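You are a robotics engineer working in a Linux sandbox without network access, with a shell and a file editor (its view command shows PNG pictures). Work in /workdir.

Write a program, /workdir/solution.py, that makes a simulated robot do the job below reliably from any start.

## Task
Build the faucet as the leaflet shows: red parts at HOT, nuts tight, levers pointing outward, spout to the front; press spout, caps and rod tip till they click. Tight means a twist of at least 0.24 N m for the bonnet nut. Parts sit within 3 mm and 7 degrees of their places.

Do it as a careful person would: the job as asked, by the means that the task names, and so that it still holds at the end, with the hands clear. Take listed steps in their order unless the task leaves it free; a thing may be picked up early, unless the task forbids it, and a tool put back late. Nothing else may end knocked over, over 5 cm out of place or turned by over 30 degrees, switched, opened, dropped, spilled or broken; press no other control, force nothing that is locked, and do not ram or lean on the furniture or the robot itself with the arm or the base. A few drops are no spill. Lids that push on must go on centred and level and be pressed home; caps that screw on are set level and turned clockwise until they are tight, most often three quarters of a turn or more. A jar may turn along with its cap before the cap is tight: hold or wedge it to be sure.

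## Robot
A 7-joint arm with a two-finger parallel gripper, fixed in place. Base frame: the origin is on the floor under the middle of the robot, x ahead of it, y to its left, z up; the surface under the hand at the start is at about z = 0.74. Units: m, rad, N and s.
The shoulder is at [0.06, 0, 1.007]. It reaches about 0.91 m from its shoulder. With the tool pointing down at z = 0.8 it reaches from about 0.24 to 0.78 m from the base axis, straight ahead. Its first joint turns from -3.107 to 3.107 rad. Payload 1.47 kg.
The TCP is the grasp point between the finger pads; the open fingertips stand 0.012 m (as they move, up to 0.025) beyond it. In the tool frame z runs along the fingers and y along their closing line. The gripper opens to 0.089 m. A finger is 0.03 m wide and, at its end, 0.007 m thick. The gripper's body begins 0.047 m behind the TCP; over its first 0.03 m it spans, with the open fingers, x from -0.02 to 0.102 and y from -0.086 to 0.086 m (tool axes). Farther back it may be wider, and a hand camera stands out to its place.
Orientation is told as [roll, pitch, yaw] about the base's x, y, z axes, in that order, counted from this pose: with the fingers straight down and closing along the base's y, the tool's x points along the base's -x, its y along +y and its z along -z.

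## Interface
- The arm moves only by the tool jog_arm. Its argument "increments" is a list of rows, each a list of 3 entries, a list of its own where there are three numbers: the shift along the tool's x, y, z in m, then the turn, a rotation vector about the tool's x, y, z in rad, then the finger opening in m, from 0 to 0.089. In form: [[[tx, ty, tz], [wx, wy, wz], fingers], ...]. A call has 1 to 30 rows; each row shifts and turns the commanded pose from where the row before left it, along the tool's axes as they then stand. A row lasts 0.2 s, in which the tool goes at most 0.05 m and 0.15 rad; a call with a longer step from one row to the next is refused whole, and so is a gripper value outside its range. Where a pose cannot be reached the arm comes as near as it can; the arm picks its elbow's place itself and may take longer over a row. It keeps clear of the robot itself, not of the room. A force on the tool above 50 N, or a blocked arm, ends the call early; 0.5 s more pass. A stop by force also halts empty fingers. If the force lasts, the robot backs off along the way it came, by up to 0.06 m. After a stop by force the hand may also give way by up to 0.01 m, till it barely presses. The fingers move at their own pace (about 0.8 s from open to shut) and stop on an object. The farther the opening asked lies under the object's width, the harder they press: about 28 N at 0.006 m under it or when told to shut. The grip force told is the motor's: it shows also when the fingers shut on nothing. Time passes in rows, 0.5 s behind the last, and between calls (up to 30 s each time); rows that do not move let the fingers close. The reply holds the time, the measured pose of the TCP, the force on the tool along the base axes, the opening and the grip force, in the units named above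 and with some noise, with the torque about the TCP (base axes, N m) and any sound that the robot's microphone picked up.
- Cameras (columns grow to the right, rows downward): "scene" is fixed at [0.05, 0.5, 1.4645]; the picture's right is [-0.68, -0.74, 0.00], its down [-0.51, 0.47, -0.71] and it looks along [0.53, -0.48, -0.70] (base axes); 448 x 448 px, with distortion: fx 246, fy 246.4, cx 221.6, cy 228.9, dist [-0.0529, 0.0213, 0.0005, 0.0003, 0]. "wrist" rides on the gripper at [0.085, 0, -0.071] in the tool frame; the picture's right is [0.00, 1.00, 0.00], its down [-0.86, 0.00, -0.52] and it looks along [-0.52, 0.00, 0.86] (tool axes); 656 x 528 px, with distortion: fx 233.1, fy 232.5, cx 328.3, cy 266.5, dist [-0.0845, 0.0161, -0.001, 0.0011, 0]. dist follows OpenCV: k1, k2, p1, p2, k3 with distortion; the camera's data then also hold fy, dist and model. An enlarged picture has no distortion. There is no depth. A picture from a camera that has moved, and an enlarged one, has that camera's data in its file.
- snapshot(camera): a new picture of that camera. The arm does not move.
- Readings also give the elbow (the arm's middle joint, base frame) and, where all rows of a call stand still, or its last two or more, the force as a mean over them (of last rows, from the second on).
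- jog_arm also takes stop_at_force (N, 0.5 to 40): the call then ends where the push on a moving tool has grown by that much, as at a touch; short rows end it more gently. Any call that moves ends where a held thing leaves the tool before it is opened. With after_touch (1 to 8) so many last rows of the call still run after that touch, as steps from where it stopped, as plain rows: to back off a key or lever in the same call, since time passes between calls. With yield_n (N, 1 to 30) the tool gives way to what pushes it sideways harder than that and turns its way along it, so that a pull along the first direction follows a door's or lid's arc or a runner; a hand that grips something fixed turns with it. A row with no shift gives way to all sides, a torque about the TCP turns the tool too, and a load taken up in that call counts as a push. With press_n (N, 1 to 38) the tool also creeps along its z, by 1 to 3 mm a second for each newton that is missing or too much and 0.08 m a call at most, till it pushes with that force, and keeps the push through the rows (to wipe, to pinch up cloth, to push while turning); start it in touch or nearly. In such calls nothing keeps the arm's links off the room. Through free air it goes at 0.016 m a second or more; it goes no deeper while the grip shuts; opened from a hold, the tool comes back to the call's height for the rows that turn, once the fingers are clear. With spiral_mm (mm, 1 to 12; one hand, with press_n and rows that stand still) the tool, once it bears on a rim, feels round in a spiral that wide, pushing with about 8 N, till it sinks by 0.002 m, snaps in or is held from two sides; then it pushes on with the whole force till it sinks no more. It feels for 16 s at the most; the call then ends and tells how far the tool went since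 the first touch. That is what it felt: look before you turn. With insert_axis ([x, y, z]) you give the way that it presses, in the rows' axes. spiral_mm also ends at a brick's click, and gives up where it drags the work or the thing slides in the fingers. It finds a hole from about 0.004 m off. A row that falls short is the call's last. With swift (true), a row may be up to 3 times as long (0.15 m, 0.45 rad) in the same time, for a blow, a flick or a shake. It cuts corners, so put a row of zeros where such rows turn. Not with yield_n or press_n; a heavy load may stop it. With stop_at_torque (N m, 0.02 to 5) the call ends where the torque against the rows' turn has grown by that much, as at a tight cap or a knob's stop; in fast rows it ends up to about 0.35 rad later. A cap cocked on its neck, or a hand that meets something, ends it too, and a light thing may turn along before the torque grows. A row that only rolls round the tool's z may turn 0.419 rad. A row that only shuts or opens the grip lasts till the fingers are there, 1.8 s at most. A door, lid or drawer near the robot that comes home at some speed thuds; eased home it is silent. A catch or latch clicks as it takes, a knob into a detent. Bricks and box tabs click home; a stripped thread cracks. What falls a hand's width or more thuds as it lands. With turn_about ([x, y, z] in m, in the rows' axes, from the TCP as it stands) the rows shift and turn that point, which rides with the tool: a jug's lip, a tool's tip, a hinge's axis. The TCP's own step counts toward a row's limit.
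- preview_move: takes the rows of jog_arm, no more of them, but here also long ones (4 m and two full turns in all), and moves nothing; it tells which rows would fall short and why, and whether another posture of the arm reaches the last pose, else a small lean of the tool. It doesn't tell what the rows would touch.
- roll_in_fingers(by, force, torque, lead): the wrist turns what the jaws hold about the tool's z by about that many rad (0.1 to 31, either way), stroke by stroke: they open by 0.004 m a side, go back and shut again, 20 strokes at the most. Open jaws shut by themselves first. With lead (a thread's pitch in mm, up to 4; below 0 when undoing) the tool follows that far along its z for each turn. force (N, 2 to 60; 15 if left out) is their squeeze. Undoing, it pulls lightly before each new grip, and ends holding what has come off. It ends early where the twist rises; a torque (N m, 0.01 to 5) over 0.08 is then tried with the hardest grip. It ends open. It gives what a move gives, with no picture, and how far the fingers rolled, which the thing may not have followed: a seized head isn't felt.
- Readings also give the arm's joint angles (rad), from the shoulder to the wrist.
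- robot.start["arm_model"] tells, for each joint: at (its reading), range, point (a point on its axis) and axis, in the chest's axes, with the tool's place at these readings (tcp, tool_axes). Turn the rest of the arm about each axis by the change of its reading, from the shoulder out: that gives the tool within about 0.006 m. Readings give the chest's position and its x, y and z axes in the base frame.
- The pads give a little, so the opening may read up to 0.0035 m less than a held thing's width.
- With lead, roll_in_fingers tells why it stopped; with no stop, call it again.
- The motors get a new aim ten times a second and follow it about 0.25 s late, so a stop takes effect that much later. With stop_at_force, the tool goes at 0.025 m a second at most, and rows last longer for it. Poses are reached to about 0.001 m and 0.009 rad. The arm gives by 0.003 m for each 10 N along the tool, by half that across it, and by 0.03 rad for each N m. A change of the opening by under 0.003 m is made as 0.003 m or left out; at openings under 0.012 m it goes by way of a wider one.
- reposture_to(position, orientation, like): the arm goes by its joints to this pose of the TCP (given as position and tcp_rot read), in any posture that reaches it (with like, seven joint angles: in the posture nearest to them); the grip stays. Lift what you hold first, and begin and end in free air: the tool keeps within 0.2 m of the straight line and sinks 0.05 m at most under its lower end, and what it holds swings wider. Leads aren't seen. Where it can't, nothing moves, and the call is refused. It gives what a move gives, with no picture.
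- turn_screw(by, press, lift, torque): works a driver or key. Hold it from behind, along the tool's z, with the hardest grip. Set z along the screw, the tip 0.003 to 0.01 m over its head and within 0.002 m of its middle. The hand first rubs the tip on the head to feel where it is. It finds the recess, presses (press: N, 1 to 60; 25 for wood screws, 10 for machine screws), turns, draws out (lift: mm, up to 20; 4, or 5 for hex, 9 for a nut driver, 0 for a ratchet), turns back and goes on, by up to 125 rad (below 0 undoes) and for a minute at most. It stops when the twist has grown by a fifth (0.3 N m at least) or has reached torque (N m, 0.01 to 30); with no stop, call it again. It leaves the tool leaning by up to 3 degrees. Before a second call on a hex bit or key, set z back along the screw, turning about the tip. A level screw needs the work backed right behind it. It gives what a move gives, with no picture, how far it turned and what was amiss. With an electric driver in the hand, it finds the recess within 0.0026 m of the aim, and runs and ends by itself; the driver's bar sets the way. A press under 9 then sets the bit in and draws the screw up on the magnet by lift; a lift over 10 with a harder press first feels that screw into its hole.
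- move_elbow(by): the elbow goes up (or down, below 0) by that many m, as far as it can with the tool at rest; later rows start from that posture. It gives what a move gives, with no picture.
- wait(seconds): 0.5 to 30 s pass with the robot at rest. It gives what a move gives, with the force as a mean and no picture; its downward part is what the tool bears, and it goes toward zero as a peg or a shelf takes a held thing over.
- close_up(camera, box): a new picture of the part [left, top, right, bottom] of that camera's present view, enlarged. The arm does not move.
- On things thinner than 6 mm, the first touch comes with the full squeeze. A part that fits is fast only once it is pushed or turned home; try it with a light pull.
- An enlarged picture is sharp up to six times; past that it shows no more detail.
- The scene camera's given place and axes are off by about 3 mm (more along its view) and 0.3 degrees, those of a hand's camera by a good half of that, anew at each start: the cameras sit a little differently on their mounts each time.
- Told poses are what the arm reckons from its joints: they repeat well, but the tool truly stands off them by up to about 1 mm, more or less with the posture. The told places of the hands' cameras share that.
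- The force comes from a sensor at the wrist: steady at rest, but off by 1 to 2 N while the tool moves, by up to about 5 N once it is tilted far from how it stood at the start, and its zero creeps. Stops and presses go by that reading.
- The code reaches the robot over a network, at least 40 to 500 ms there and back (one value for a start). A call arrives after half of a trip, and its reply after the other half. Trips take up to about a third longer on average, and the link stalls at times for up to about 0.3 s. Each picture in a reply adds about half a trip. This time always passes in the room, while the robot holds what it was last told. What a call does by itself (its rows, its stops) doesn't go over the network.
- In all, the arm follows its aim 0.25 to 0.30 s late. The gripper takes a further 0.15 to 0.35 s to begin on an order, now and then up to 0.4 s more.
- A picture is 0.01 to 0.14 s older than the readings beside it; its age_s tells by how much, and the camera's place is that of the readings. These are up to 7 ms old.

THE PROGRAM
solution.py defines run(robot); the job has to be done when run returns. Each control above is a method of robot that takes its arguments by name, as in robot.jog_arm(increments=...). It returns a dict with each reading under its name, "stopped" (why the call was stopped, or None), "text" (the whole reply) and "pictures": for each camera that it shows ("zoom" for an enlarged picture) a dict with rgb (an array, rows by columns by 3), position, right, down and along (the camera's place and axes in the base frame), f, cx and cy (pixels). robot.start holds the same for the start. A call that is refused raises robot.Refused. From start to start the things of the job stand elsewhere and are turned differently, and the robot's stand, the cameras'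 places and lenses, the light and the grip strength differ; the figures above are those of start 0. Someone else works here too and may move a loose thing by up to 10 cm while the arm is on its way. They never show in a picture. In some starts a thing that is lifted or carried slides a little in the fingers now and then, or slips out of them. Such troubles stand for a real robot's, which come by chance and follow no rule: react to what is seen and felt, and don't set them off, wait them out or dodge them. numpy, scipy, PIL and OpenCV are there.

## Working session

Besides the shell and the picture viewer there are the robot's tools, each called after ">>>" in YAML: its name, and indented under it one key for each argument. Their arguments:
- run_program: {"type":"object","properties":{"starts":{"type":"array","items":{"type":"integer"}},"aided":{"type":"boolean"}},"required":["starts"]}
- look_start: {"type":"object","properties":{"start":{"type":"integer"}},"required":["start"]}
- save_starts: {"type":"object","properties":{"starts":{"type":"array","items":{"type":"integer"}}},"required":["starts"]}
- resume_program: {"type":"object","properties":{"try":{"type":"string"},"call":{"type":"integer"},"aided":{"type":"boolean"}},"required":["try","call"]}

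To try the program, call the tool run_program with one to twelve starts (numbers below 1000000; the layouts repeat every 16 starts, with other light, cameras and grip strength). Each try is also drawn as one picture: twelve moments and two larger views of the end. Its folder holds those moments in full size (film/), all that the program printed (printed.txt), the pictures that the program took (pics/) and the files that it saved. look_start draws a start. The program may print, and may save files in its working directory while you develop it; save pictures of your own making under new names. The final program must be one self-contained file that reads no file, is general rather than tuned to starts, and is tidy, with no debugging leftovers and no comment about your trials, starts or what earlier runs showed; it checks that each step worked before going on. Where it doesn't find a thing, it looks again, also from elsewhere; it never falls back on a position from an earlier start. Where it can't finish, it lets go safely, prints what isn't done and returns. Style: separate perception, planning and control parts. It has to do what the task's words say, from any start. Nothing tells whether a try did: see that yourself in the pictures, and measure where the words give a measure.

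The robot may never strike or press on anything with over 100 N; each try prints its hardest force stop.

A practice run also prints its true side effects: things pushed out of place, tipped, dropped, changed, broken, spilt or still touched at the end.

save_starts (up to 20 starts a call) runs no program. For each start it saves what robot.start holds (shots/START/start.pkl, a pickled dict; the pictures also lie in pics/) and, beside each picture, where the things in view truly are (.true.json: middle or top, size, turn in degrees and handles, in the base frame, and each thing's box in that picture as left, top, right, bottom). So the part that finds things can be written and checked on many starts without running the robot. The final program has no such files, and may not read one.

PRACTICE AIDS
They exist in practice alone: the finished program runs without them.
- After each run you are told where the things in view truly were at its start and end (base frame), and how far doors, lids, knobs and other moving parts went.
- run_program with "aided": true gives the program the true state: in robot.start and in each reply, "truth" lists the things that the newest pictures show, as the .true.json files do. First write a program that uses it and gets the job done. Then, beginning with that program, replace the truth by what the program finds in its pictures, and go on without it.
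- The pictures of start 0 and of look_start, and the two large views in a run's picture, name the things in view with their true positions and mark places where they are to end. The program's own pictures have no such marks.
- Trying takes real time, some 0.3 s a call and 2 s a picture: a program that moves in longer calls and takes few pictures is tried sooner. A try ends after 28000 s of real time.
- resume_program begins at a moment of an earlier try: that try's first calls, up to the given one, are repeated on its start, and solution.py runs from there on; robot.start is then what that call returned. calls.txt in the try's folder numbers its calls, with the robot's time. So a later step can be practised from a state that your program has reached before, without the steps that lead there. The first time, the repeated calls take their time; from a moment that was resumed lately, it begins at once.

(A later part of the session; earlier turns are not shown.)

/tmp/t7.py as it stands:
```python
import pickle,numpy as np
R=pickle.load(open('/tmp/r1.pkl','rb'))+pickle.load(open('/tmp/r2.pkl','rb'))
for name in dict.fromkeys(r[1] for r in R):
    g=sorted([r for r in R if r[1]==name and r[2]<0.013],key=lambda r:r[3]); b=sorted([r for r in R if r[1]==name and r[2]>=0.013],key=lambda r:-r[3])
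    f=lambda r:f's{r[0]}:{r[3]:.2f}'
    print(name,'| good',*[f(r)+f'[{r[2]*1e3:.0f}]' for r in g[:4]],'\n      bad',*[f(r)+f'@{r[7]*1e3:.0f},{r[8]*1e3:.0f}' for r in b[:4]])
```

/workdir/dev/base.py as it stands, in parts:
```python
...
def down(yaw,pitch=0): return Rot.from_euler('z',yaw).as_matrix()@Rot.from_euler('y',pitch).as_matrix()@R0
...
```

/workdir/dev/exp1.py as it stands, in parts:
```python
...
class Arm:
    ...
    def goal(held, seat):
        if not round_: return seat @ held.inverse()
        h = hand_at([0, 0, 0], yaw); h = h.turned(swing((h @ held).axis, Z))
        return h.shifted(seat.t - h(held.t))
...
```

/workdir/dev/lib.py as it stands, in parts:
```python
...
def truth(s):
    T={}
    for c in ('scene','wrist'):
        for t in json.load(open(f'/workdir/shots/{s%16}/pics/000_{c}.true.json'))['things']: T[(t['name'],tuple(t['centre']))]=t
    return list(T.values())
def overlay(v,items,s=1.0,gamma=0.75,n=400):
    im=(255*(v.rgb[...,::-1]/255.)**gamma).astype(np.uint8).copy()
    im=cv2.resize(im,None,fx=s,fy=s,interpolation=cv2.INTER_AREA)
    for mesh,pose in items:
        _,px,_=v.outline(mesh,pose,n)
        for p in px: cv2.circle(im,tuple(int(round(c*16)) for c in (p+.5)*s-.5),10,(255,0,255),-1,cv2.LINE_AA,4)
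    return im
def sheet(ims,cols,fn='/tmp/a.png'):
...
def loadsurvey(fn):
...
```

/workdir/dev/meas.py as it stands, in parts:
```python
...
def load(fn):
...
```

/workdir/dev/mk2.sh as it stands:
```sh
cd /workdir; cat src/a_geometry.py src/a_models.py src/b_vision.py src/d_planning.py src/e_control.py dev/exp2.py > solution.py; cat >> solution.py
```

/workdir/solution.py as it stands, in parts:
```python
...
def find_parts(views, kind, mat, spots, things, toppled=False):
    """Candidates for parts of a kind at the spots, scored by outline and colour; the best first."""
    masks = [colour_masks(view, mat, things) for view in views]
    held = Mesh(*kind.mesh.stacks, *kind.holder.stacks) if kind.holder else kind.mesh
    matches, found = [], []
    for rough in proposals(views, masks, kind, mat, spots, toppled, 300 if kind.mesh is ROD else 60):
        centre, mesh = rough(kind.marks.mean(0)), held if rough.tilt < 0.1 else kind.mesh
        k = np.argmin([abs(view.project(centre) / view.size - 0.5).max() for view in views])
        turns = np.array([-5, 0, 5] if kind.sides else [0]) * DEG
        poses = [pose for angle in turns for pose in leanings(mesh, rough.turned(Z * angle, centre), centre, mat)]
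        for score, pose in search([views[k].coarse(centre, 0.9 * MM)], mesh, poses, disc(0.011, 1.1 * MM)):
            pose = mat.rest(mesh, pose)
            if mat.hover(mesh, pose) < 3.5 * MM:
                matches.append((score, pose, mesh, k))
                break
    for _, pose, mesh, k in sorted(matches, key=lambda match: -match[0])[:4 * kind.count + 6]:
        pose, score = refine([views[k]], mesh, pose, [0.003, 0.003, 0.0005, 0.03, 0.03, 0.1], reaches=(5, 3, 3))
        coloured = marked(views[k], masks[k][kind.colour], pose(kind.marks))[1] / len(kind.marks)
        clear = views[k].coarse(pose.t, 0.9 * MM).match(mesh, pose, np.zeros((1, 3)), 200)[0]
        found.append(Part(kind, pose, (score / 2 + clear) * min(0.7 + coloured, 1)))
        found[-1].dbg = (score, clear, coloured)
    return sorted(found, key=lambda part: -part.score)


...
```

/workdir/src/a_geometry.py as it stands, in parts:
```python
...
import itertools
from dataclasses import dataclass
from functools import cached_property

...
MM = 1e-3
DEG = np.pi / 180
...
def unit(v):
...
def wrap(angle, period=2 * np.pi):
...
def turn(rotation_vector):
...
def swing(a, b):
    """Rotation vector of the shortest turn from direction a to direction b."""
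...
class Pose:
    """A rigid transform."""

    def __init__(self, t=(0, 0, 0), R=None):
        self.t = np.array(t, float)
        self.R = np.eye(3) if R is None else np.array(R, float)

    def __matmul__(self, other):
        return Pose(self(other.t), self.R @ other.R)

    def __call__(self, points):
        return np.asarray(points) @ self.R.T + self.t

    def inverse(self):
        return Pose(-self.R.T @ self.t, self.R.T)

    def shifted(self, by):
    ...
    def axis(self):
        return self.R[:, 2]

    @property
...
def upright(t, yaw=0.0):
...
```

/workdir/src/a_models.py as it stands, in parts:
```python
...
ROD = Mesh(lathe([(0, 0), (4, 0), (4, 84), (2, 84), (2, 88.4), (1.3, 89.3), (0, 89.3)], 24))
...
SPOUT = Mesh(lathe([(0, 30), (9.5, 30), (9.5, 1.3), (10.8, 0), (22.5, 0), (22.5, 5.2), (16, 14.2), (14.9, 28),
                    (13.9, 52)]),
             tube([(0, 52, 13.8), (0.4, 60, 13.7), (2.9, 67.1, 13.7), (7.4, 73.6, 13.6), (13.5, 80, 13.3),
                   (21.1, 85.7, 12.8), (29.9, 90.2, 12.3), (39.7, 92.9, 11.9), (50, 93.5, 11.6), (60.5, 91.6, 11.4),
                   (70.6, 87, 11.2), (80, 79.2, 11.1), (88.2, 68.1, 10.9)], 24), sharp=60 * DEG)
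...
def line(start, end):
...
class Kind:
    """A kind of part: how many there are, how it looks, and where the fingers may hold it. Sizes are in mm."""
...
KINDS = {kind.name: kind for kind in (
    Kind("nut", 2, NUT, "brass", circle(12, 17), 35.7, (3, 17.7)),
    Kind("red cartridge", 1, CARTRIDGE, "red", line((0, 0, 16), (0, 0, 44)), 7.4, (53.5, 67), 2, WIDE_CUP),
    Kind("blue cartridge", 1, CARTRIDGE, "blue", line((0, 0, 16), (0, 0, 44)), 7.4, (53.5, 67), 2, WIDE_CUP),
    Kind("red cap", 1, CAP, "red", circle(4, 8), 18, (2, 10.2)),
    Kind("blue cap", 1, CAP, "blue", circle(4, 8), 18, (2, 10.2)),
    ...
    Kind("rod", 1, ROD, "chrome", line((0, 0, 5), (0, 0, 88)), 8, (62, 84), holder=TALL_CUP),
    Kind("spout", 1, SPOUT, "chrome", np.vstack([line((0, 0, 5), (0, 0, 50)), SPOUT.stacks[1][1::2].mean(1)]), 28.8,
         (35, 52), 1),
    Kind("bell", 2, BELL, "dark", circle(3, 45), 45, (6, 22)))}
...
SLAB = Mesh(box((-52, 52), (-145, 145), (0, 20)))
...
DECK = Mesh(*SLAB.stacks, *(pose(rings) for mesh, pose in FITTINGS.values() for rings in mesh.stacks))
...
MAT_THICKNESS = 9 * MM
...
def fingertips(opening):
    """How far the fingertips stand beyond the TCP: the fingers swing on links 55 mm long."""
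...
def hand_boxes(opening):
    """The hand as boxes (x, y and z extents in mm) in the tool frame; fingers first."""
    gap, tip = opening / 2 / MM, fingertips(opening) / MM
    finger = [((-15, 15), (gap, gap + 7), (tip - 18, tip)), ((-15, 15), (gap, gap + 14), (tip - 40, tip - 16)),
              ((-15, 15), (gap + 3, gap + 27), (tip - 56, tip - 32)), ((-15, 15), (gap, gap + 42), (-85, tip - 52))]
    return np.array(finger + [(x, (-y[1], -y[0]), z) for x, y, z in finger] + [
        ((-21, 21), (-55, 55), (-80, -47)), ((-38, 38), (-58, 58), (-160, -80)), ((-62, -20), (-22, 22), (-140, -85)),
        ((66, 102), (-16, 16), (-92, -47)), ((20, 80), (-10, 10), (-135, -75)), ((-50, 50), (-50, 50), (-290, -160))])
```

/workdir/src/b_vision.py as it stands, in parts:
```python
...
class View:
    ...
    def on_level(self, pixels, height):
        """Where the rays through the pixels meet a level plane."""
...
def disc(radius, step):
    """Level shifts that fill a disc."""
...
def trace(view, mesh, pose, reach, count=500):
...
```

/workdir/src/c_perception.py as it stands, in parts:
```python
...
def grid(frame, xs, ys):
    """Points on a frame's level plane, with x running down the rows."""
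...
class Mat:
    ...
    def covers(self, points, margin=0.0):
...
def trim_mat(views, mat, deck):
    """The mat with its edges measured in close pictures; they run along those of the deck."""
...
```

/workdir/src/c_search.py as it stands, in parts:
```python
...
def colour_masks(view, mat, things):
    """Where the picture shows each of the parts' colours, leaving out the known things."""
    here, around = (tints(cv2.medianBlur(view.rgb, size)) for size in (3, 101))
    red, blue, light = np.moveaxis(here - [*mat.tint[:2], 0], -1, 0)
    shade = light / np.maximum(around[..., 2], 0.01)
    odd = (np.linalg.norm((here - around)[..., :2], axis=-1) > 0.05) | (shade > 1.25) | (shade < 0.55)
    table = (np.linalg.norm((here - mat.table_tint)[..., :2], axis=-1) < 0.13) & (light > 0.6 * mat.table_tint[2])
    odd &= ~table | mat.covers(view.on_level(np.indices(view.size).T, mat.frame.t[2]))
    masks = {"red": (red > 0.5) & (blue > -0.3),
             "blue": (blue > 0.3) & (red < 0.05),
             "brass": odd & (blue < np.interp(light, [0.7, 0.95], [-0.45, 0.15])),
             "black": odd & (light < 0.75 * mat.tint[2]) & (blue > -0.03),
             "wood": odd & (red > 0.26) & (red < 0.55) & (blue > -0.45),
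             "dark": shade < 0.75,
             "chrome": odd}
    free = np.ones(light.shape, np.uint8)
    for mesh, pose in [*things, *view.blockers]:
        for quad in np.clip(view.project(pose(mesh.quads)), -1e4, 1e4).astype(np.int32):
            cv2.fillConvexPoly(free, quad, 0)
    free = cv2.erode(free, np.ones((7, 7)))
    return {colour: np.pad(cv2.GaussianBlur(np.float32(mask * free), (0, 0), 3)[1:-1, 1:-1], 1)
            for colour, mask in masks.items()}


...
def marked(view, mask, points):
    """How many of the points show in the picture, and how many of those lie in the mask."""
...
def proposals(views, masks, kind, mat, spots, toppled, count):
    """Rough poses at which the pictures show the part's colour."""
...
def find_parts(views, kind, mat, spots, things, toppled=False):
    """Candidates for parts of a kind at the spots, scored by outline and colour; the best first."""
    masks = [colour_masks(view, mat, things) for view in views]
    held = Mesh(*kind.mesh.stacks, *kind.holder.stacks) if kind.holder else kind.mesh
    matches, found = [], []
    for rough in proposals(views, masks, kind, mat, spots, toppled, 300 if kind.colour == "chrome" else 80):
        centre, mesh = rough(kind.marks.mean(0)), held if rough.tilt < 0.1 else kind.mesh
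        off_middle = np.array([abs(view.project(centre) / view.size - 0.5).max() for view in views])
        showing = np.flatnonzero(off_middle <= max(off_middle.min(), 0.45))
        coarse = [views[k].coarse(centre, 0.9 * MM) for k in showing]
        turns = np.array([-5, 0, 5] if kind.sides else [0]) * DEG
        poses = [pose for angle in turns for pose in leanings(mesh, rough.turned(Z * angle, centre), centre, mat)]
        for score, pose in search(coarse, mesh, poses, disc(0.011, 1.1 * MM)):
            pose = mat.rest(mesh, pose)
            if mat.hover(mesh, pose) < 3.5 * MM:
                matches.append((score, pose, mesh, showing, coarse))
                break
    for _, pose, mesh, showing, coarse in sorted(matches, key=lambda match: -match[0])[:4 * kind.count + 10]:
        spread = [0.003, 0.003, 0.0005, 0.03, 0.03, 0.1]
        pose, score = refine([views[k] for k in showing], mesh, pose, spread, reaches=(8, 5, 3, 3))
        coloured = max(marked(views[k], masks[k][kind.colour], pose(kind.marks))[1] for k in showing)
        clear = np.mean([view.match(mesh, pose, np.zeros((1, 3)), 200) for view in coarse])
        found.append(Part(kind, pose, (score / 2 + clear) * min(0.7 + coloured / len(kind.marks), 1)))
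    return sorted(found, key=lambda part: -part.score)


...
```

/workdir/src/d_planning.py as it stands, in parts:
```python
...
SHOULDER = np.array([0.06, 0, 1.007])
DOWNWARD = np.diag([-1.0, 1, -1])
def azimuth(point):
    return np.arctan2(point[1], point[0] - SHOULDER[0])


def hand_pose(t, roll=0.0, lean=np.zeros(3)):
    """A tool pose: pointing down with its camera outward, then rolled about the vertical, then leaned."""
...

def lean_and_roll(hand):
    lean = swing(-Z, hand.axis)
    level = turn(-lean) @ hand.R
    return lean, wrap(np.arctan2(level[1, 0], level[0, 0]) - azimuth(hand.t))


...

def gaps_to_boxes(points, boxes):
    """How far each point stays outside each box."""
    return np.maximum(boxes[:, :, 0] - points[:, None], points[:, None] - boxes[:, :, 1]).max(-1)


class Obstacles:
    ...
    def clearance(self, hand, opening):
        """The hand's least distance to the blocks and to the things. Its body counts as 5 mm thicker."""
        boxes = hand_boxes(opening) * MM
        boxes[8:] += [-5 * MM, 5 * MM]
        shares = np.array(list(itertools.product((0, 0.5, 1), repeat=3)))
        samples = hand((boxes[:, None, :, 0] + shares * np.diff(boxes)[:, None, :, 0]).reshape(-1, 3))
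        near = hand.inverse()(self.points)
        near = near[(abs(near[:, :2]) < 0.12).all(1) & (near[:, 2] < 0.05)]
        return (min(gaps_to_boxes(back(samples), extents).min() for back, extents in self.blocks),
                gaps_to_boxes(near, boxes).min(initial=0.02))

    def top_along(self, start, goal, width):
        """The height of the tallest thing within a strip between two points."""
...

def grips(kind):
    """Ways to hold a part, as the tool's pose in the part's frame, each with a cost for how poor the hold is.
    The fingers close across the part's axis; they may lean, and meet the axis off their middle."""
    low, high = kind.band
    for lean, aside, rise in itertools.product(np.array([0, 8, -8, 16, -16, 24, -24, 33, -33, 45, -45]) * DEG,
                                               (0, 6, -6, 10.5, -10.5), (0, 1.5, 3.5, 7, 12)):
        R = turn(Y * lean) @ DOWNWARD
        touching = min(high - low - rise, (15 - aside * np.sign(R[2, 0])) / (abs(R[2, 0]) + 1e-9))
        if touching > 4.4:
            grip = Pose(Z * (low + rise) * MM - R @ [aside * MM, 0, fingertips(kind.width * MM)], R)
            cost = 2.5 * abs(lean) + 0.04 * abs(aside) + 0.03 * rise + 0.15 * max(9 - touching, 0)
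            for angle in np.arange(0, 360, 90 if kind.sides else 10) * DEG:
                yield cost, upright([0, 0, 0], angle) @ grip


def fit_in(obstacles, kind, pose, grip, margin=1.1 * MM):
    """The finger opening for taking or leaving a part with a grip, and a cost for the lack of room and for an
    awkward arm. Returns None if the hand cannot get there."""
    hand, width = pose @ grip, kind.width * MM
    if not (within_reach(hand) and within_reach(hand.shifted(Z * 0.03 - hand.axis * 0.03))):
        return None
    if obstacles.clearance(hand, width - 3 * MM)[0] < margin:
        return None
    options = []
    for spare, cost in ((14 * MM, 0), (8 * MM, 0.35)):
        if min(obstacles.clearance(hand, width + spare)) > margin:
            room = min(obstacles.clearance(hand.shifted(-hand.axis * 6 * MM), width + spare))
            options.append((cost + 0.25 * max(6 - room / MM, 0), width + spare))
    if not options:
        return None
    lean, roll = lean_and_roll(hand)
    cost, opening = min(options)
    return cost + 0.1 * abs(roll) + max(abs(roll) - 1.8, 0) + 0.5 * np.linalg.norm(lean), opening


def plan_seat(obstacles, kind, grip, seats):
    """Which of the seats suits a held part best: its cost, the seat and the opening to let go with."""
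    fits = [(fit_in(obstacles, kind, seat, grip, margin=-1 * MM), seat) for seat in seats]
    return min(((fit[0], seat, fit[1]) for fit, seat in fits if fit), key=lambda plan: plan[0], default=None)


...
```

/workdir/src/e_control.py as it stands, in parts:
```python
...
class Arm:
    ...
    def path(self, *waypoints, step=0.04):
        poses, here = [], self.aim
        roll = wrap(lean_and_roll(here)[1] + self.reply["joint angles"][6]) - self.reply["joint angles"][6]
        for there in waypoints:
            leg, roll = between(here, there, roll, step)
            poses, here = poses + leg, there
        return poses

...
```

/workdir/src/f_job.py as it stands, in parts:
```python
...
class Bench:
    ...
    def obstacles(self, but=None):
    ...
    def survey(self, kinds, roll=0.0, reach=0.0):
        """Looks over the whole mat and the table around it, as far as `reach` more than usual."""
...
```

View /tmp/a.png

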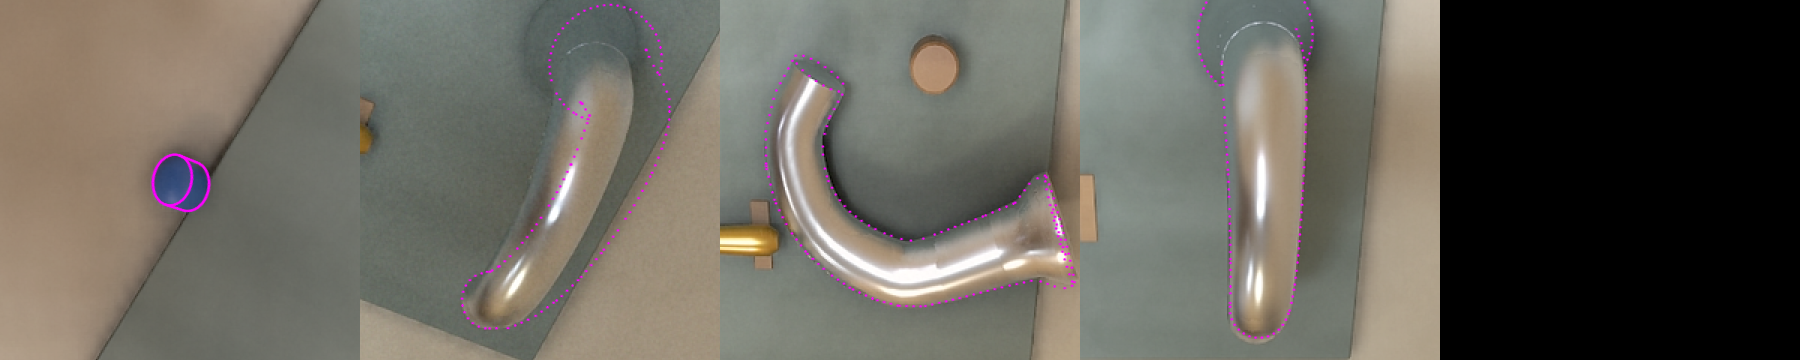

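```bash
cd /workdir; python3 - <<'EOF'
def sub(fn, old, new):
    s=open(fn).read(); assert s.count(old)==1,(fn,old,s.count(old)); open(fn,'w').write(s.replace(old,new))
p='src/c_search.py'
sub(p,'300 if kind.mesh is ROD else 80','300 if kind.colour == "chrome" else 80')
sub(p,'[:4 * kind.count + 6]','[:4 * kind.count + 10]')
sub(p,'spread, reaches=(5, 3, 3))','spread, reaches=(8, 5, 3, 3))')
EOF
export OMP_NUM_THREADS=1 OPENBLAS_NUM_THREADS=1
python3 /tmp/t4.py /tmp/r1.pkl 0 1 3 5 6 7 15 & python3 /tmp/t4.py /tmp/r2.pkl 8 9 11 12 13 14; wait; echo; python3 /tmp/t7.py | cut -c1-150; python3 - <<'EOF'
import pickle
R=pickle.load(open('/tmp/r1.pkl','rb'))+pickle.load(open('/tmp/r2.pkl','rb'))
for s in sorted({r[0] for r in R}): print(s,[(round(float(r[3]),2),round(r[2]*1e3)) for r in R if r[0]==s and r[1]=='spout'][:3],end='; ')
EOF
```

```text
8 35; 9 36; 11 29; 12 37; 13 29; 14 35; 0 38; 1 35; 3 30; 5 32; 6 26; 7 31; 15 32; 
nut | good s15:1.06[1] s1:1.07[3] s9:1.09[0] s0:1.10[1] 
      bad s13:0.37@-112,-8 s13:0.37@-112,-8 s15:0.31@-146,-262 s15:0.31@-146,-262
red cartridge | good s9:0.65[1] s11:0.67[1] s14:0.69[1] s12:0.69[1] 
      bad s5:0.39@90,-173 s5:0.38@90,-172 s5:0.37@90,-173 s1:0.35@87,-210
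blue cartridge | good s11:0.70[2] s9:0.70[2] s15:0.72[1] s12:0.72[1] 
      bad s11:0.47@92,270 s11:0.45@92,270 s11:0.44@92,270 s11:0.44@92,270
red cap | good s11:0.84[2] s9:1.05[1] s8:1.08[1] s15:1.08[1] 
      bad
blue cap | good s7:0.61[6] s14:0.96[1] s9:0.98[1] s0:1.00[2] 
      bad
ring | good s6:0.70[4] s6:0.77[2] s9:0.77[1] s1:0.77[2] 
      bad s11:0.45@11,362 s0:0.44@-215,334 s1:0.39@-222,307 s7:0.38@-20,-272
lever | good s1:0.54[6] s9:0.67[3] s1:0.73[2] s7:0.76[1] 
      bad s7:0.45@-136,-280 s7:0.43@-131,-276 s6:0.43@-160,-306 s6:0.42@-162,-334
tip | good s1:0.94[2] s6:0.96[3] s3:0.97[1] s9:0.97[1] 
      bad s14:0.66@-16,-337 s12:0.64@-49,310 s7:0.59@-49,306 s11:0.58@-49,313
rod | good s6:0.68[2] s11:0.72[2] s9:0.74[1] s12:0.76[1] 
      bad s7:0.50@77,414 s7:0.50@77,414 s6:0.47@-276,477 s8:0.46@-279,465
spout | good s15:0.37[12] s3:0.52[4] s11:0.57[10] s0:0.58[3] 
      bad s13:0.59@-142,-364 s14:0.56@-144,-364 s8:0.56@-154,-361 s8:0.55@-139,-363
bell | good s15:0.47[11] s9:0.48[7] s3:0.56[2] s11:0.56[1] 
      bad s12:0.57@117,23 s12:0.57@118,33 s6:0.45@119,95 s6:0.43@115,96
0 [(0.58, 3), (0.38, 348), (0.37, 671)]; 1 [(0.6, 11), (0.52, 24), (0.43, 346)]; 3 [(0.52, 4), (0.52, 35), (0.43, 387)]; 5 [(0.62, 7), (0.34, 796)]; 6 [(0.71, 4), (0.49, 808), (0.38, 356)]; 7 [(0.59, 3), (0.36, 701), (0.31, 119)]; 8 [(0.7, 7), (0.56, 38), (0.55, 29)]; 9 [(0.6, 4), (0.43, 387), (0.35, 376)]; 11 [(0.57, 10), (0.52, 35), (0.51, 27)]; 12 [(0.63, 5), (0.4, 828), (0.38, 387)]; 13 [(0.63, 6), (0.59, 31), (0.51, 43)]; 14 [(0.58, 4), (0.56, 32), (0.44, 51)]; 15 [(0.48, 409), (0.44, 631), (0.39, 369)]; 
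```

```bash
cd /workdir; export OMP_NUM_THREADS=1 OPENBLAS_NUM_THREADS=1; cat > /tmp/t11.py <<'EOF'
exec(open('/workdir/dev/lib.py').read())
s=15; vs,deck,mat=loadsurvey(glob.glob(f'/workdir/runs/01[67]_start{s}/survey.pkl')[0]); mat=trim_mat(vs,mat,deck); kind=KINDS['spout']
c=np.array([t for t in truth(s) if 'spout' in t['name']][0]['centre'])
true=deck@upright([-.08,-.34,0],np.pi)
masks=[colour_masks(v,mat,[(DECK,deck)]) for v in vs]
print([marked(v,m['chrome'],true(kind.marks)).round(1) for v,m in zip(vs,masks)])
spots=grid(mat.frame,np.arange(-mat.half[0]-0.06,mat.half[0]+0.035,5*MM),np.arange(-mat.half[1]-0.08,mat.half[1]+0.08,5*MM)).reshape(-1,3)
pr=proposals(vs,masks,kind,mat,spots,False,300)
print([(k,round(np.linalg.norm(p.t-true.t)*1e3),round(wrap(p.yaw-true.yaw)/DEG)) for k,p in enumerate(pr) if np.linalg.norm(p(SPOUT.centre)-c)<.03])
ims=[]
for v,m in zip(vs,masks):
    im=overlay(v,[(SPOUT,true)]); im[m['chrome']>0.5]//=2; im[m['chrome']>0.5,1]+=120; ims.append(cv2.resize(im,None,fx=.7,fy=.7))
sheet(ims,3)
EOF
python3 /tmp/t11.py
```

```text
[array([15. , 10.7]), array([10. ,  3.5]), array([0., 0.]), array([0., 0.]), array([0., 0.]), array([0., 0.])]
[(0, 98, -165), (3, 21, -15), (10, 23, 0), (11, 84, 180), (16, 23, -75), (19, 34, 0), (23, 52, -165), (25, 47, -90), (33, 34, -30), (40, 15, 0), (60, 22, -45), (108, 82, -165), (125, 103, -150), (136, 22, 0), (145, 23, -45), (153, 28, -75)]
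```

View /tmp/a.png

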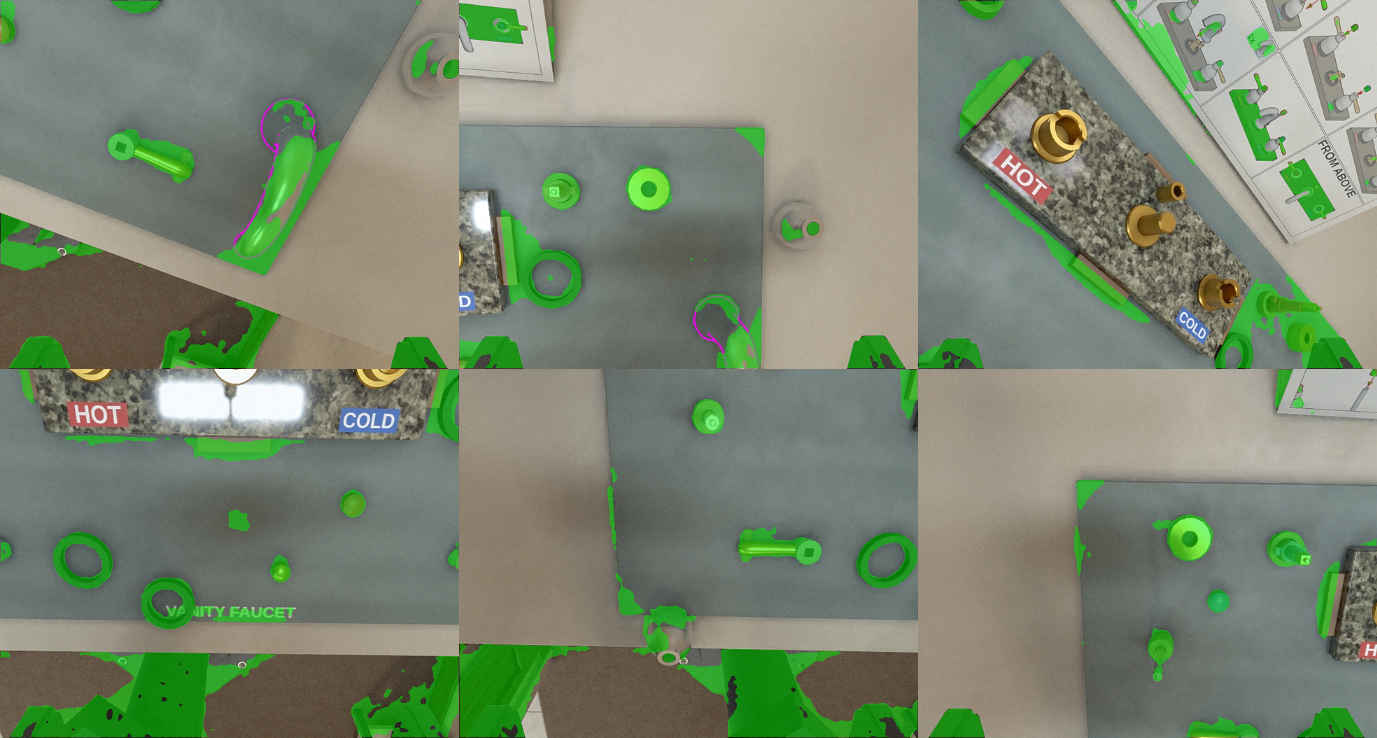

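```bash
cd /workdir; python3 - <<'EOF'
def sub(fn, old, new):
    s=open(fn).read(); assert s.count(old)==1,(fn,old,s.count(old)); open(fn,'w').write(s.replace(old,new))
p='src/c_search.py'
sub(p,'''    odd &= ~table | mat.covers(view.on_level(np.indices(view.size).T, mat.frame.t[2]))
''','''    bare = (np.hypot(red, blue) < 0.05) & (abs(light / mat.tint[2] - 1) < 0.25)
    odd &= ~np.where(mat.covers(view.on_level(np.indices(view.size).T, mat.frame.t[2])), bare, table)
''')
sub(p,'disc(0.011, 1.1 * MM))','disc(0.009 + mesh.radius / 9, 1.1 * MM))')
sub('src/a_models.py','''    Kind("spout", 1, SPOUT, "chrome", np.vstack([line((0, 0, 5), (0, 0, 50)), SPOUT.stacks[1][1::2].mean(1)]), 28.8,
         (35, 52), 1),''','''    Kind("spout", 1, SPOUT, "chrome", SPOUT.stacks[1][1:-1].mean(1), 28.8, (35, 52), 1),''')
EOF
export OMP_NUM_THREADS=1 OPENBLAS_NUM_THREADS=1
python3 /tmp/t4.py /tmp/r1.pkl 0 1 3 5 6 7 15 & python3 /tmp/t4.py /tmp/r2.pkl 8 9 11 12 13 14; wait; echo; python3 /tmp/t7.py | cut -c1-150 | tail -12; python3 - <<'EOF'
import pickle
R=pickle.load(open('/tmp/r1.pkl','rb'))+pickle.load(open('/tmp/r2.pkl','rb'))
for s in sorted({r[0] for r in R}): print(s,[(round(float(r[3]),2),round(r[2]*1e3)) for r in R if r[0]==s and r[1]=='spout'][:3],end='; ')
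EOF
```

```text
8 40; 9 41; 11 40; 12 46; 13 42; 14 42; 0 41; 1 44; 3 38; 5 40; 6 36; 7 36; 15 41; 
ring | good s6:0.70[4] s6:0.77[2] s9:0.77[1] s15:0.81[1] 
      bad s11:0.45@11,362 s0:0.44@-215,334 s1:0.39@-222,307 s7:0.38@-20,-272
lever | good s1:0.54[6] s9:0.67[3] s1:0.73[2] s7:0.77[1] 
      bad s7:0.45@-136,-280 s13:0.44@-301,-451 s7:0.43@-131,-276 s6:0.43@-160,-306
tip | good s1:0.94[2] s6:0.96[3] s3:0.97[1] s9:0.97[1] 
      bad s14:0.66@-16,-337 s12:0.64@-49,310 s7:0.59@-49,306 s11:0.58@-49,313
rod | good s6:0.68[2] s11:0.72[2] s9:0.74[1] s12:0.76[1] 
      bad s7:0.54@77,414 s7:0.50@77,414 s7:0.50@77,414 s6:0.47@-276,477
spout | good s7:0.47[5] s9:0.60[4] s12:0.63[5] s0:0.63[4] 
      bad s8:0.57@-143,-364 s14:0.57@-138,-363 s14:0.56@-143,-364 s13:0.56@-139,-363
bell | good s15:0.47[11] s9:0.48[7] s3:0.56[2] s11:0.56[1] 
      bad s12:0.57@117,24 s12:0.57@118,33 s12:0.55@113,12 s6:0.42@116,98
0 [(0.63, 4), (0.38, 643)]; 1 [(0.7, 6), (0.55, 32), (0.52, 24)]; 3 [(0.68, 7), (0.45, 829), (0.44, 387)]; 5 [(0.64, 4), (0.51, 818), (0.39, 359)]; 6 [(0.69, 6), (0.56, 814), (0.48, 808)]; 7 [(0.47, 5), (0.37, 366)]; 8 [(0.7, 7), (0.57, 32), (0.56, 835)]; 9 [(0.6, 4), (0.47, 237), (0.4, 251)]; 11 [(0.66, 7), (0.51, 32), (0.45, 827)]; 12 [(0.63, 5), (0.46, 381), (0.37, 383)]; 13 [(0.76, 4), (0.56, 30), (0.48, 24)]; 14 [(0.69, 6), (0.57, 28), (0.56, 32)]; 15 [(0.68, 3), (0.48, 409), (0.48, 409)]; 
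```

```bash
cd /workdir; cp -r src /tmp/src_v1; python3 - <<'EOF'
def sub(fn, old, new):
    s=open(fn).read(); assert s.count(old)==1,(fn,old,s.count(old)); open(fn,'w').write(s.replace(old,new))
p='src/a_geometry.py'
sub(p,'from functools import cached_property','from functools import cache, cached_property')
sub(p,'from dataclasses import dataclass','from dataclasses import dataclass, field')
sub(p,'''    """A rigid transform."""''','''    """A rigid transform, or a stack of them."""''')
sub(p,'''    def __call__(self, points):
        return np.asarray(points) @ self.R.T + self.t
''','''    def __call__(self, points):
        return np.asarray(points) @ self.R.T + self.t

    def __getitem__(self, index):
        return Pose(self.t[index], self.R[index])
''')
sub(p,'        return self.R[:, 2]\n','        return self.R[..., 2]\n')
sub('src/a_models.py','''        ((66, 102), (-16, 16), (-92, -47)), ((20, 80), (-10, 10), (-135, -75)), ((-50, 50), (-50, 50), (-290, -160))])''',
'''        ((66, 102), (-16, 16), (-92, -47)), ((20, 80), (-10, 10), (-135, -75)), ((-50, 50), (-50, 50), (-205, -160)),
        ((-100, 100), (-100, 100), (-290, -205))])''')
p='src/d_planning.py'
sub(p,'''    return np.arctan2(point[1], point[0] - SHOULDER[0])''','''    point = np.asarray(point)
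    return np.arctan2(point[..., 1], point[..., 0] - SHOULDER[0])''')
s=open(p).read()
a=s.index('def lean_and_roll'); b=s.index('def gaps_to_boxes')
s=s[:a]+'''def lean_of(hand):
    return swing(-Z, hand.axis)


def roll_of(hand):
    side = hand.R[..., 0]
    level = side + (hand.axis - Z) * side[..., 2:] / np.maximum(1 - hand.axis[..., 2:], 1e-6)
    return wrap(np.arctan2(level[..., 1], level[..., 0]) - azimuth(hand.t))


def between(start, goal, roll, step):
    """Poses from start to goal that keep the last joint off its stops, and the roll at their end."""
    lean, last_lean, last_roll = lean_of(start), lean_of(goal), roll_of(goal)
    if abs(wrap(last_roll - roll)) < 0.2:
        last_roll = roll + wrap(last_roll - roll)
    for count in itertools.count(1 + int(np.linalg.norm(goal.t - start.t) / step)):
        poses = [hand_pose(start.t + u * (goal.t - start.t), roll + u * (last_roll - roll),
                           lean + u * (last_lean - lean)) for u in np.linspace(0, 1, count + 1)]
        if all(np.trace(a.R.T @ b.R) > 1 + 2 * np.cos(0.14) for a, b in zip(poses, poses[1:])):
            return poses[1:], last_roll


def within_reach(hand):
    """The wrist's centre lies on a circle around the tool's axis; the arm has to span the way to it."""
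    x, y, z = np.einsum("...ji,...j->i...", hand.R, SHOULDER - hand.t)
    span = np.hypot(np.hypot(x, y) - 0.076, z + 0.2467)
    return (0.2 < span) & (span < 0.635) & (abs(roll_of(hand)) < 2.25) & (hand.axis[..., 2] < -0.33)


def strain(hand):
    """A cost for how awkward it is for the arm to get to a pose from above; infinite where it cannot."""
    roll, lean = abs(roll_of(hand)), np.arccos(np.clip(-hand.axis[..., 2], -1, 1))
    cost = 0.1 * roll + np.maximum(roll - 1.8, 0) + 0.5 * lean + 1.5 * np.maximum(lean - 0.5, 0)
    return np.where(within_reach(hand) & within_reach(hand.shifted(0.03 * (Z - hand.axis))), cost, np.inf)


def box_points(boxes, shares):
    """Points of the boxes, at the given shares of their extents."""
    shares = np.array(list(itertools.product(shares, repeat=3)))
    return (boxes[:, None, :, 0] + shares * np.diff(boxes)[:, None, :, 0]).reshape(-1, 3)


'''+s[b:]
s=s.replace('''        shares = np.array(list(itertools.product((0, 0.5, 1), repeat=3)))
        samples = hand((boxes[:, None, :, 0] + shares * np.diff(boxes)[:, None, :, 0]).reshape(-1, 3))
        near = hand.inverse()(self.points)
''','''        samples, near = hand(box_points(boxes, (0, 0.5, 1))), hand.inverse()(self.points)
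''')
a=s.index('def grips(kind)')
s=s[:a]+'''@cache
def grips(kind):
    """Ways to hold a part, as a stack of tool poses in the part's frame, and a cost for how poor each hold is.
    The fingers close across the part's axis; they may lean, and meet the axis off their middle."""
    (low, high), holds = kind.band, []
    for lean, aside, rise in itertools.product(np.array([0, 8, -8, 16, -16, 24, -24, 33, -33, 45, -45]) * DEG,
                                               (0, 6, -6, 10.5, -10.5), (0, 1.5, 3.5, 7, 12)):
        touching = min(high - low - rise, (15 - aside * np.sign(lean)) / (abs(np.sin(lean)) + 1e-9))
        if touching > 4.4:
            holds.append((0.04 * abs(aside) + 0.03 * rise + 0.15 * max(9 - touching, 0), lean, aside, 0, low + rise))
    for lean, depth in itertools.product(np.array([45, 56, 67, 78, 90, 96]) * DEG, (5, 8, 12)):
        holds += [(0.06 * (12 - depth), side * lean, 0, depth, (low + high) / 2 - shift)
                  for side in (1, -1) for shift in (0, (high - low) / 2)]
    costs, poses = [], []
    for cost, lean, aside, depth, height in holds:
        R = turn(Y * lean) @ DOWNWARD
        grip = Pose(Z * height * MM - R @ [aside * MM, 0, fingertips(kind.width * MM) - depth * MM], R)
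        for angle in np.arange(0, 360, 90 if kind.sides else 10) * DEG:
            costs.append(cost + 2.5 * min(abs(lean), 0.8))
            poses.append(upright([0, 0, 0], angle) @ grip)
    return Pose([pose.t for pose in poses], [pose.R for pose in poses]), np.array(costs)


def grip_costs(obstacles, kind, pose):
    """The strain of each grip on a part at a pose; infinite where the hand would be in the table."""
    hands = pose @ grips(kind)[0]
    corners = box_points(hand_boxes(kind.width * MM) * MM, (0, 1))
    lowest = (hands.R[:, 2] @ corners.T).min(1) + hands.t[:, 2]
    return np.where(lowest > obstacles.floor - MAT_THICKNESS, strain(hands), np.inf)


def room_for(obstacles, kind, hand, margin=1.1 * MM):
    """A cost for the lack of room, and the finger opening, for taking or leaving a part with the hand at a pose.
    Returns None if the hand does not fit in."""
    width, options = kind.width * MM, []
    if obstacles.clearance(hand, width - 3 * MM)[0] < margin:
        return None
    for spare, cost in ((14 * MM, 0), (8 * MM, 0.35)):
        if min(obstacles.clearance(hand, width + spare)) > margin:
            room = min(obstacles.clearance(hand.shifted(-hand.axis * 6 * MM), width + spare))
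            options.append((cost + 0.25 * max(6 - room / MM, 0), width + spare))
    return min(options, default=None)


def plan_seat(obstacles, kind, grip, seats):
    """Which of the seats suits a held part best, and the opening to let go with. None if none does."""
    plans = []
    for seat in seats:
        cost = strain(seat @ grip)
        room = np.isfinite(cost) and room_for(obstacles, kind, seat @ grip, margin=-1 * MM)
        if room:
            plans.append((cost + room[0], seat, room[1]))
    return min(plans, key=lambda plan: plan[0])[1:] if plans else None


@dataclass
class Transfer:
    """How to take a part, and the seats that it is taken for."""
    cost: float
    grip: Pose
    opening: float
    seats: list


def plan_transfer(obstacles, kind, pose, seats, shunned=(), hasty=False):
    """The best way, or if hasty any way, to take a part so that it can be brought to one of the seats. Hand
    orientations near the shunned ones cost extra. Returns None if there is no way."""
    if not seats:
        return None
    (stack, costs), best = grips(kind), None
    at_seats = np.array([grip_costs(obstacles, kind, seat) for seat in seats])
    costs = costs + grip_costs(obstacles, kind, pose) + at_seats.min(0)
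    for hand in shunned:
        costs += ((pose.R @ stack.R) * hand.R).sum((1, 2)) > 1 + 2 * np.cos(25 * DEG)
    for k in np.argsort(costs):
        if costs[k] >= (best.cost if best else np.inf) or (best and hasty):
            break
        room = room_for(obstacles, kind, pose @ stack[k])
        if not room or (best and costs[k] + room[0] >= best.cost):
            continue
        own = stack[k].inverse()(kind.mesh.surface)
        if min(gaps_to_boxes(own, hand_boxes(width) * MM).min() for width in (kind.width * MM, room[1])) < -0.8 * MM:
            continue
        if any(room_for(obstacles, kind, seats[i] @ stack[k])
               for i in np.argsort(at_seats[:, k])[:8] if np.isfinite(at_seats[i, k])):
            best = Transfer(costs[k] + room[0], stack[k], room[1], seats)
    return best


def plan_detour(obstacles, kind, pose, seats, rests):
    """The first transfer on a way to the seats that puts the part down at some of the rests, or None."""
    for _ in range(3):
        seats = [rest for rest in rests if plan_transfer(obstacles, kind, rest, seats, hasty=True)]
        transfer = plan_transfer(obstacles, kind, pose, seats)
        if transfer:
            return transfer
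        rests = [rest for rest in rests if rest not in seats]
    return None


def free_spot(obstacles, mat, deck):
    """The place on the mat with the most room around it, rather near the robot than far."""
    spots = grid(mat.frame, *(np.arange(0.03 - half, half - 0.03, 0.01) for half in mat.half)).reshape(-1, 3)
    taken = np.vstack([obstacles.points, deck(SLAB.surface)])
    room = np.minimum(cKDTree(taken[:, :2]).query(spots[:, :2])[0],
                      (mat.half - abs(mat.frame.inverse()(spots)[:, :2])).min(1))
    return spots[np.argmax(room - 0.3 * np.maximum(np.linalg.norm((spots - SHOULDER)[:, :2], axis=1) - 0.55, 0))]


def plan_way(obstacles, start, goal, opening, load=None):
    """Waypoints that go up, across above everything on the way, and down. `load` holds the points of a held
    part in the tool's frame. Near the end of the arm's reach the way up bends inward."""
    below = box_points(hand_boxes(opening) * MM, (0, 1))
    below = below if load is None else np.vstack([below, load])
    hang = max(-(below @ hand.R[2]).min() for hand in (start, *between(start, goal, roll_of(start), 1)[0]))
    height = obstacles.top_along(start.t, goal.t, 0.2) + hang + 0.018
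    ends = []
    for hand in (start, goal):
        top = hand.shifted(Z * max(height - hand.t[2], 0))
        for _ in range(8):
            if within_reach(hand_pose(top.t, 0, lean_of(top))):
                break
            top = top.shifted(unit((SHOULDER - top.t) * [1, 1, 0]) * 0.01)
        ends.append(top)
    return [*ends, goal]
'''
open(p,'w').write(s)
sub('src/e_control.py','wrap(lean_and_roll(here)[1] +','wrap(roll_of(here) +')
EOF
python3 - <<'EOF'
import numpy as np
from scipy.spatial.transform import Rotation as R
for l in (0.3,-0.3): print((R.from_rotvec([0,l,0]).as_matrix()@np.diag([-1.,1,-1]))[2,0])
EOF
grep -n "lean_and_roll\|fit_in" src/*.py dev/debug.py
```

```text
0.29552020666133955
-0.29552020666133955
src/f_job.py:152:        for roll in (0.9, -0.9) if lean_and_roll(self.arm.aim)[1] > 0 else (-0.9, 0.9):
dev/debug.py:46:        h = pose @ r.grip; lean, roll = lean_and_roll(h)
```

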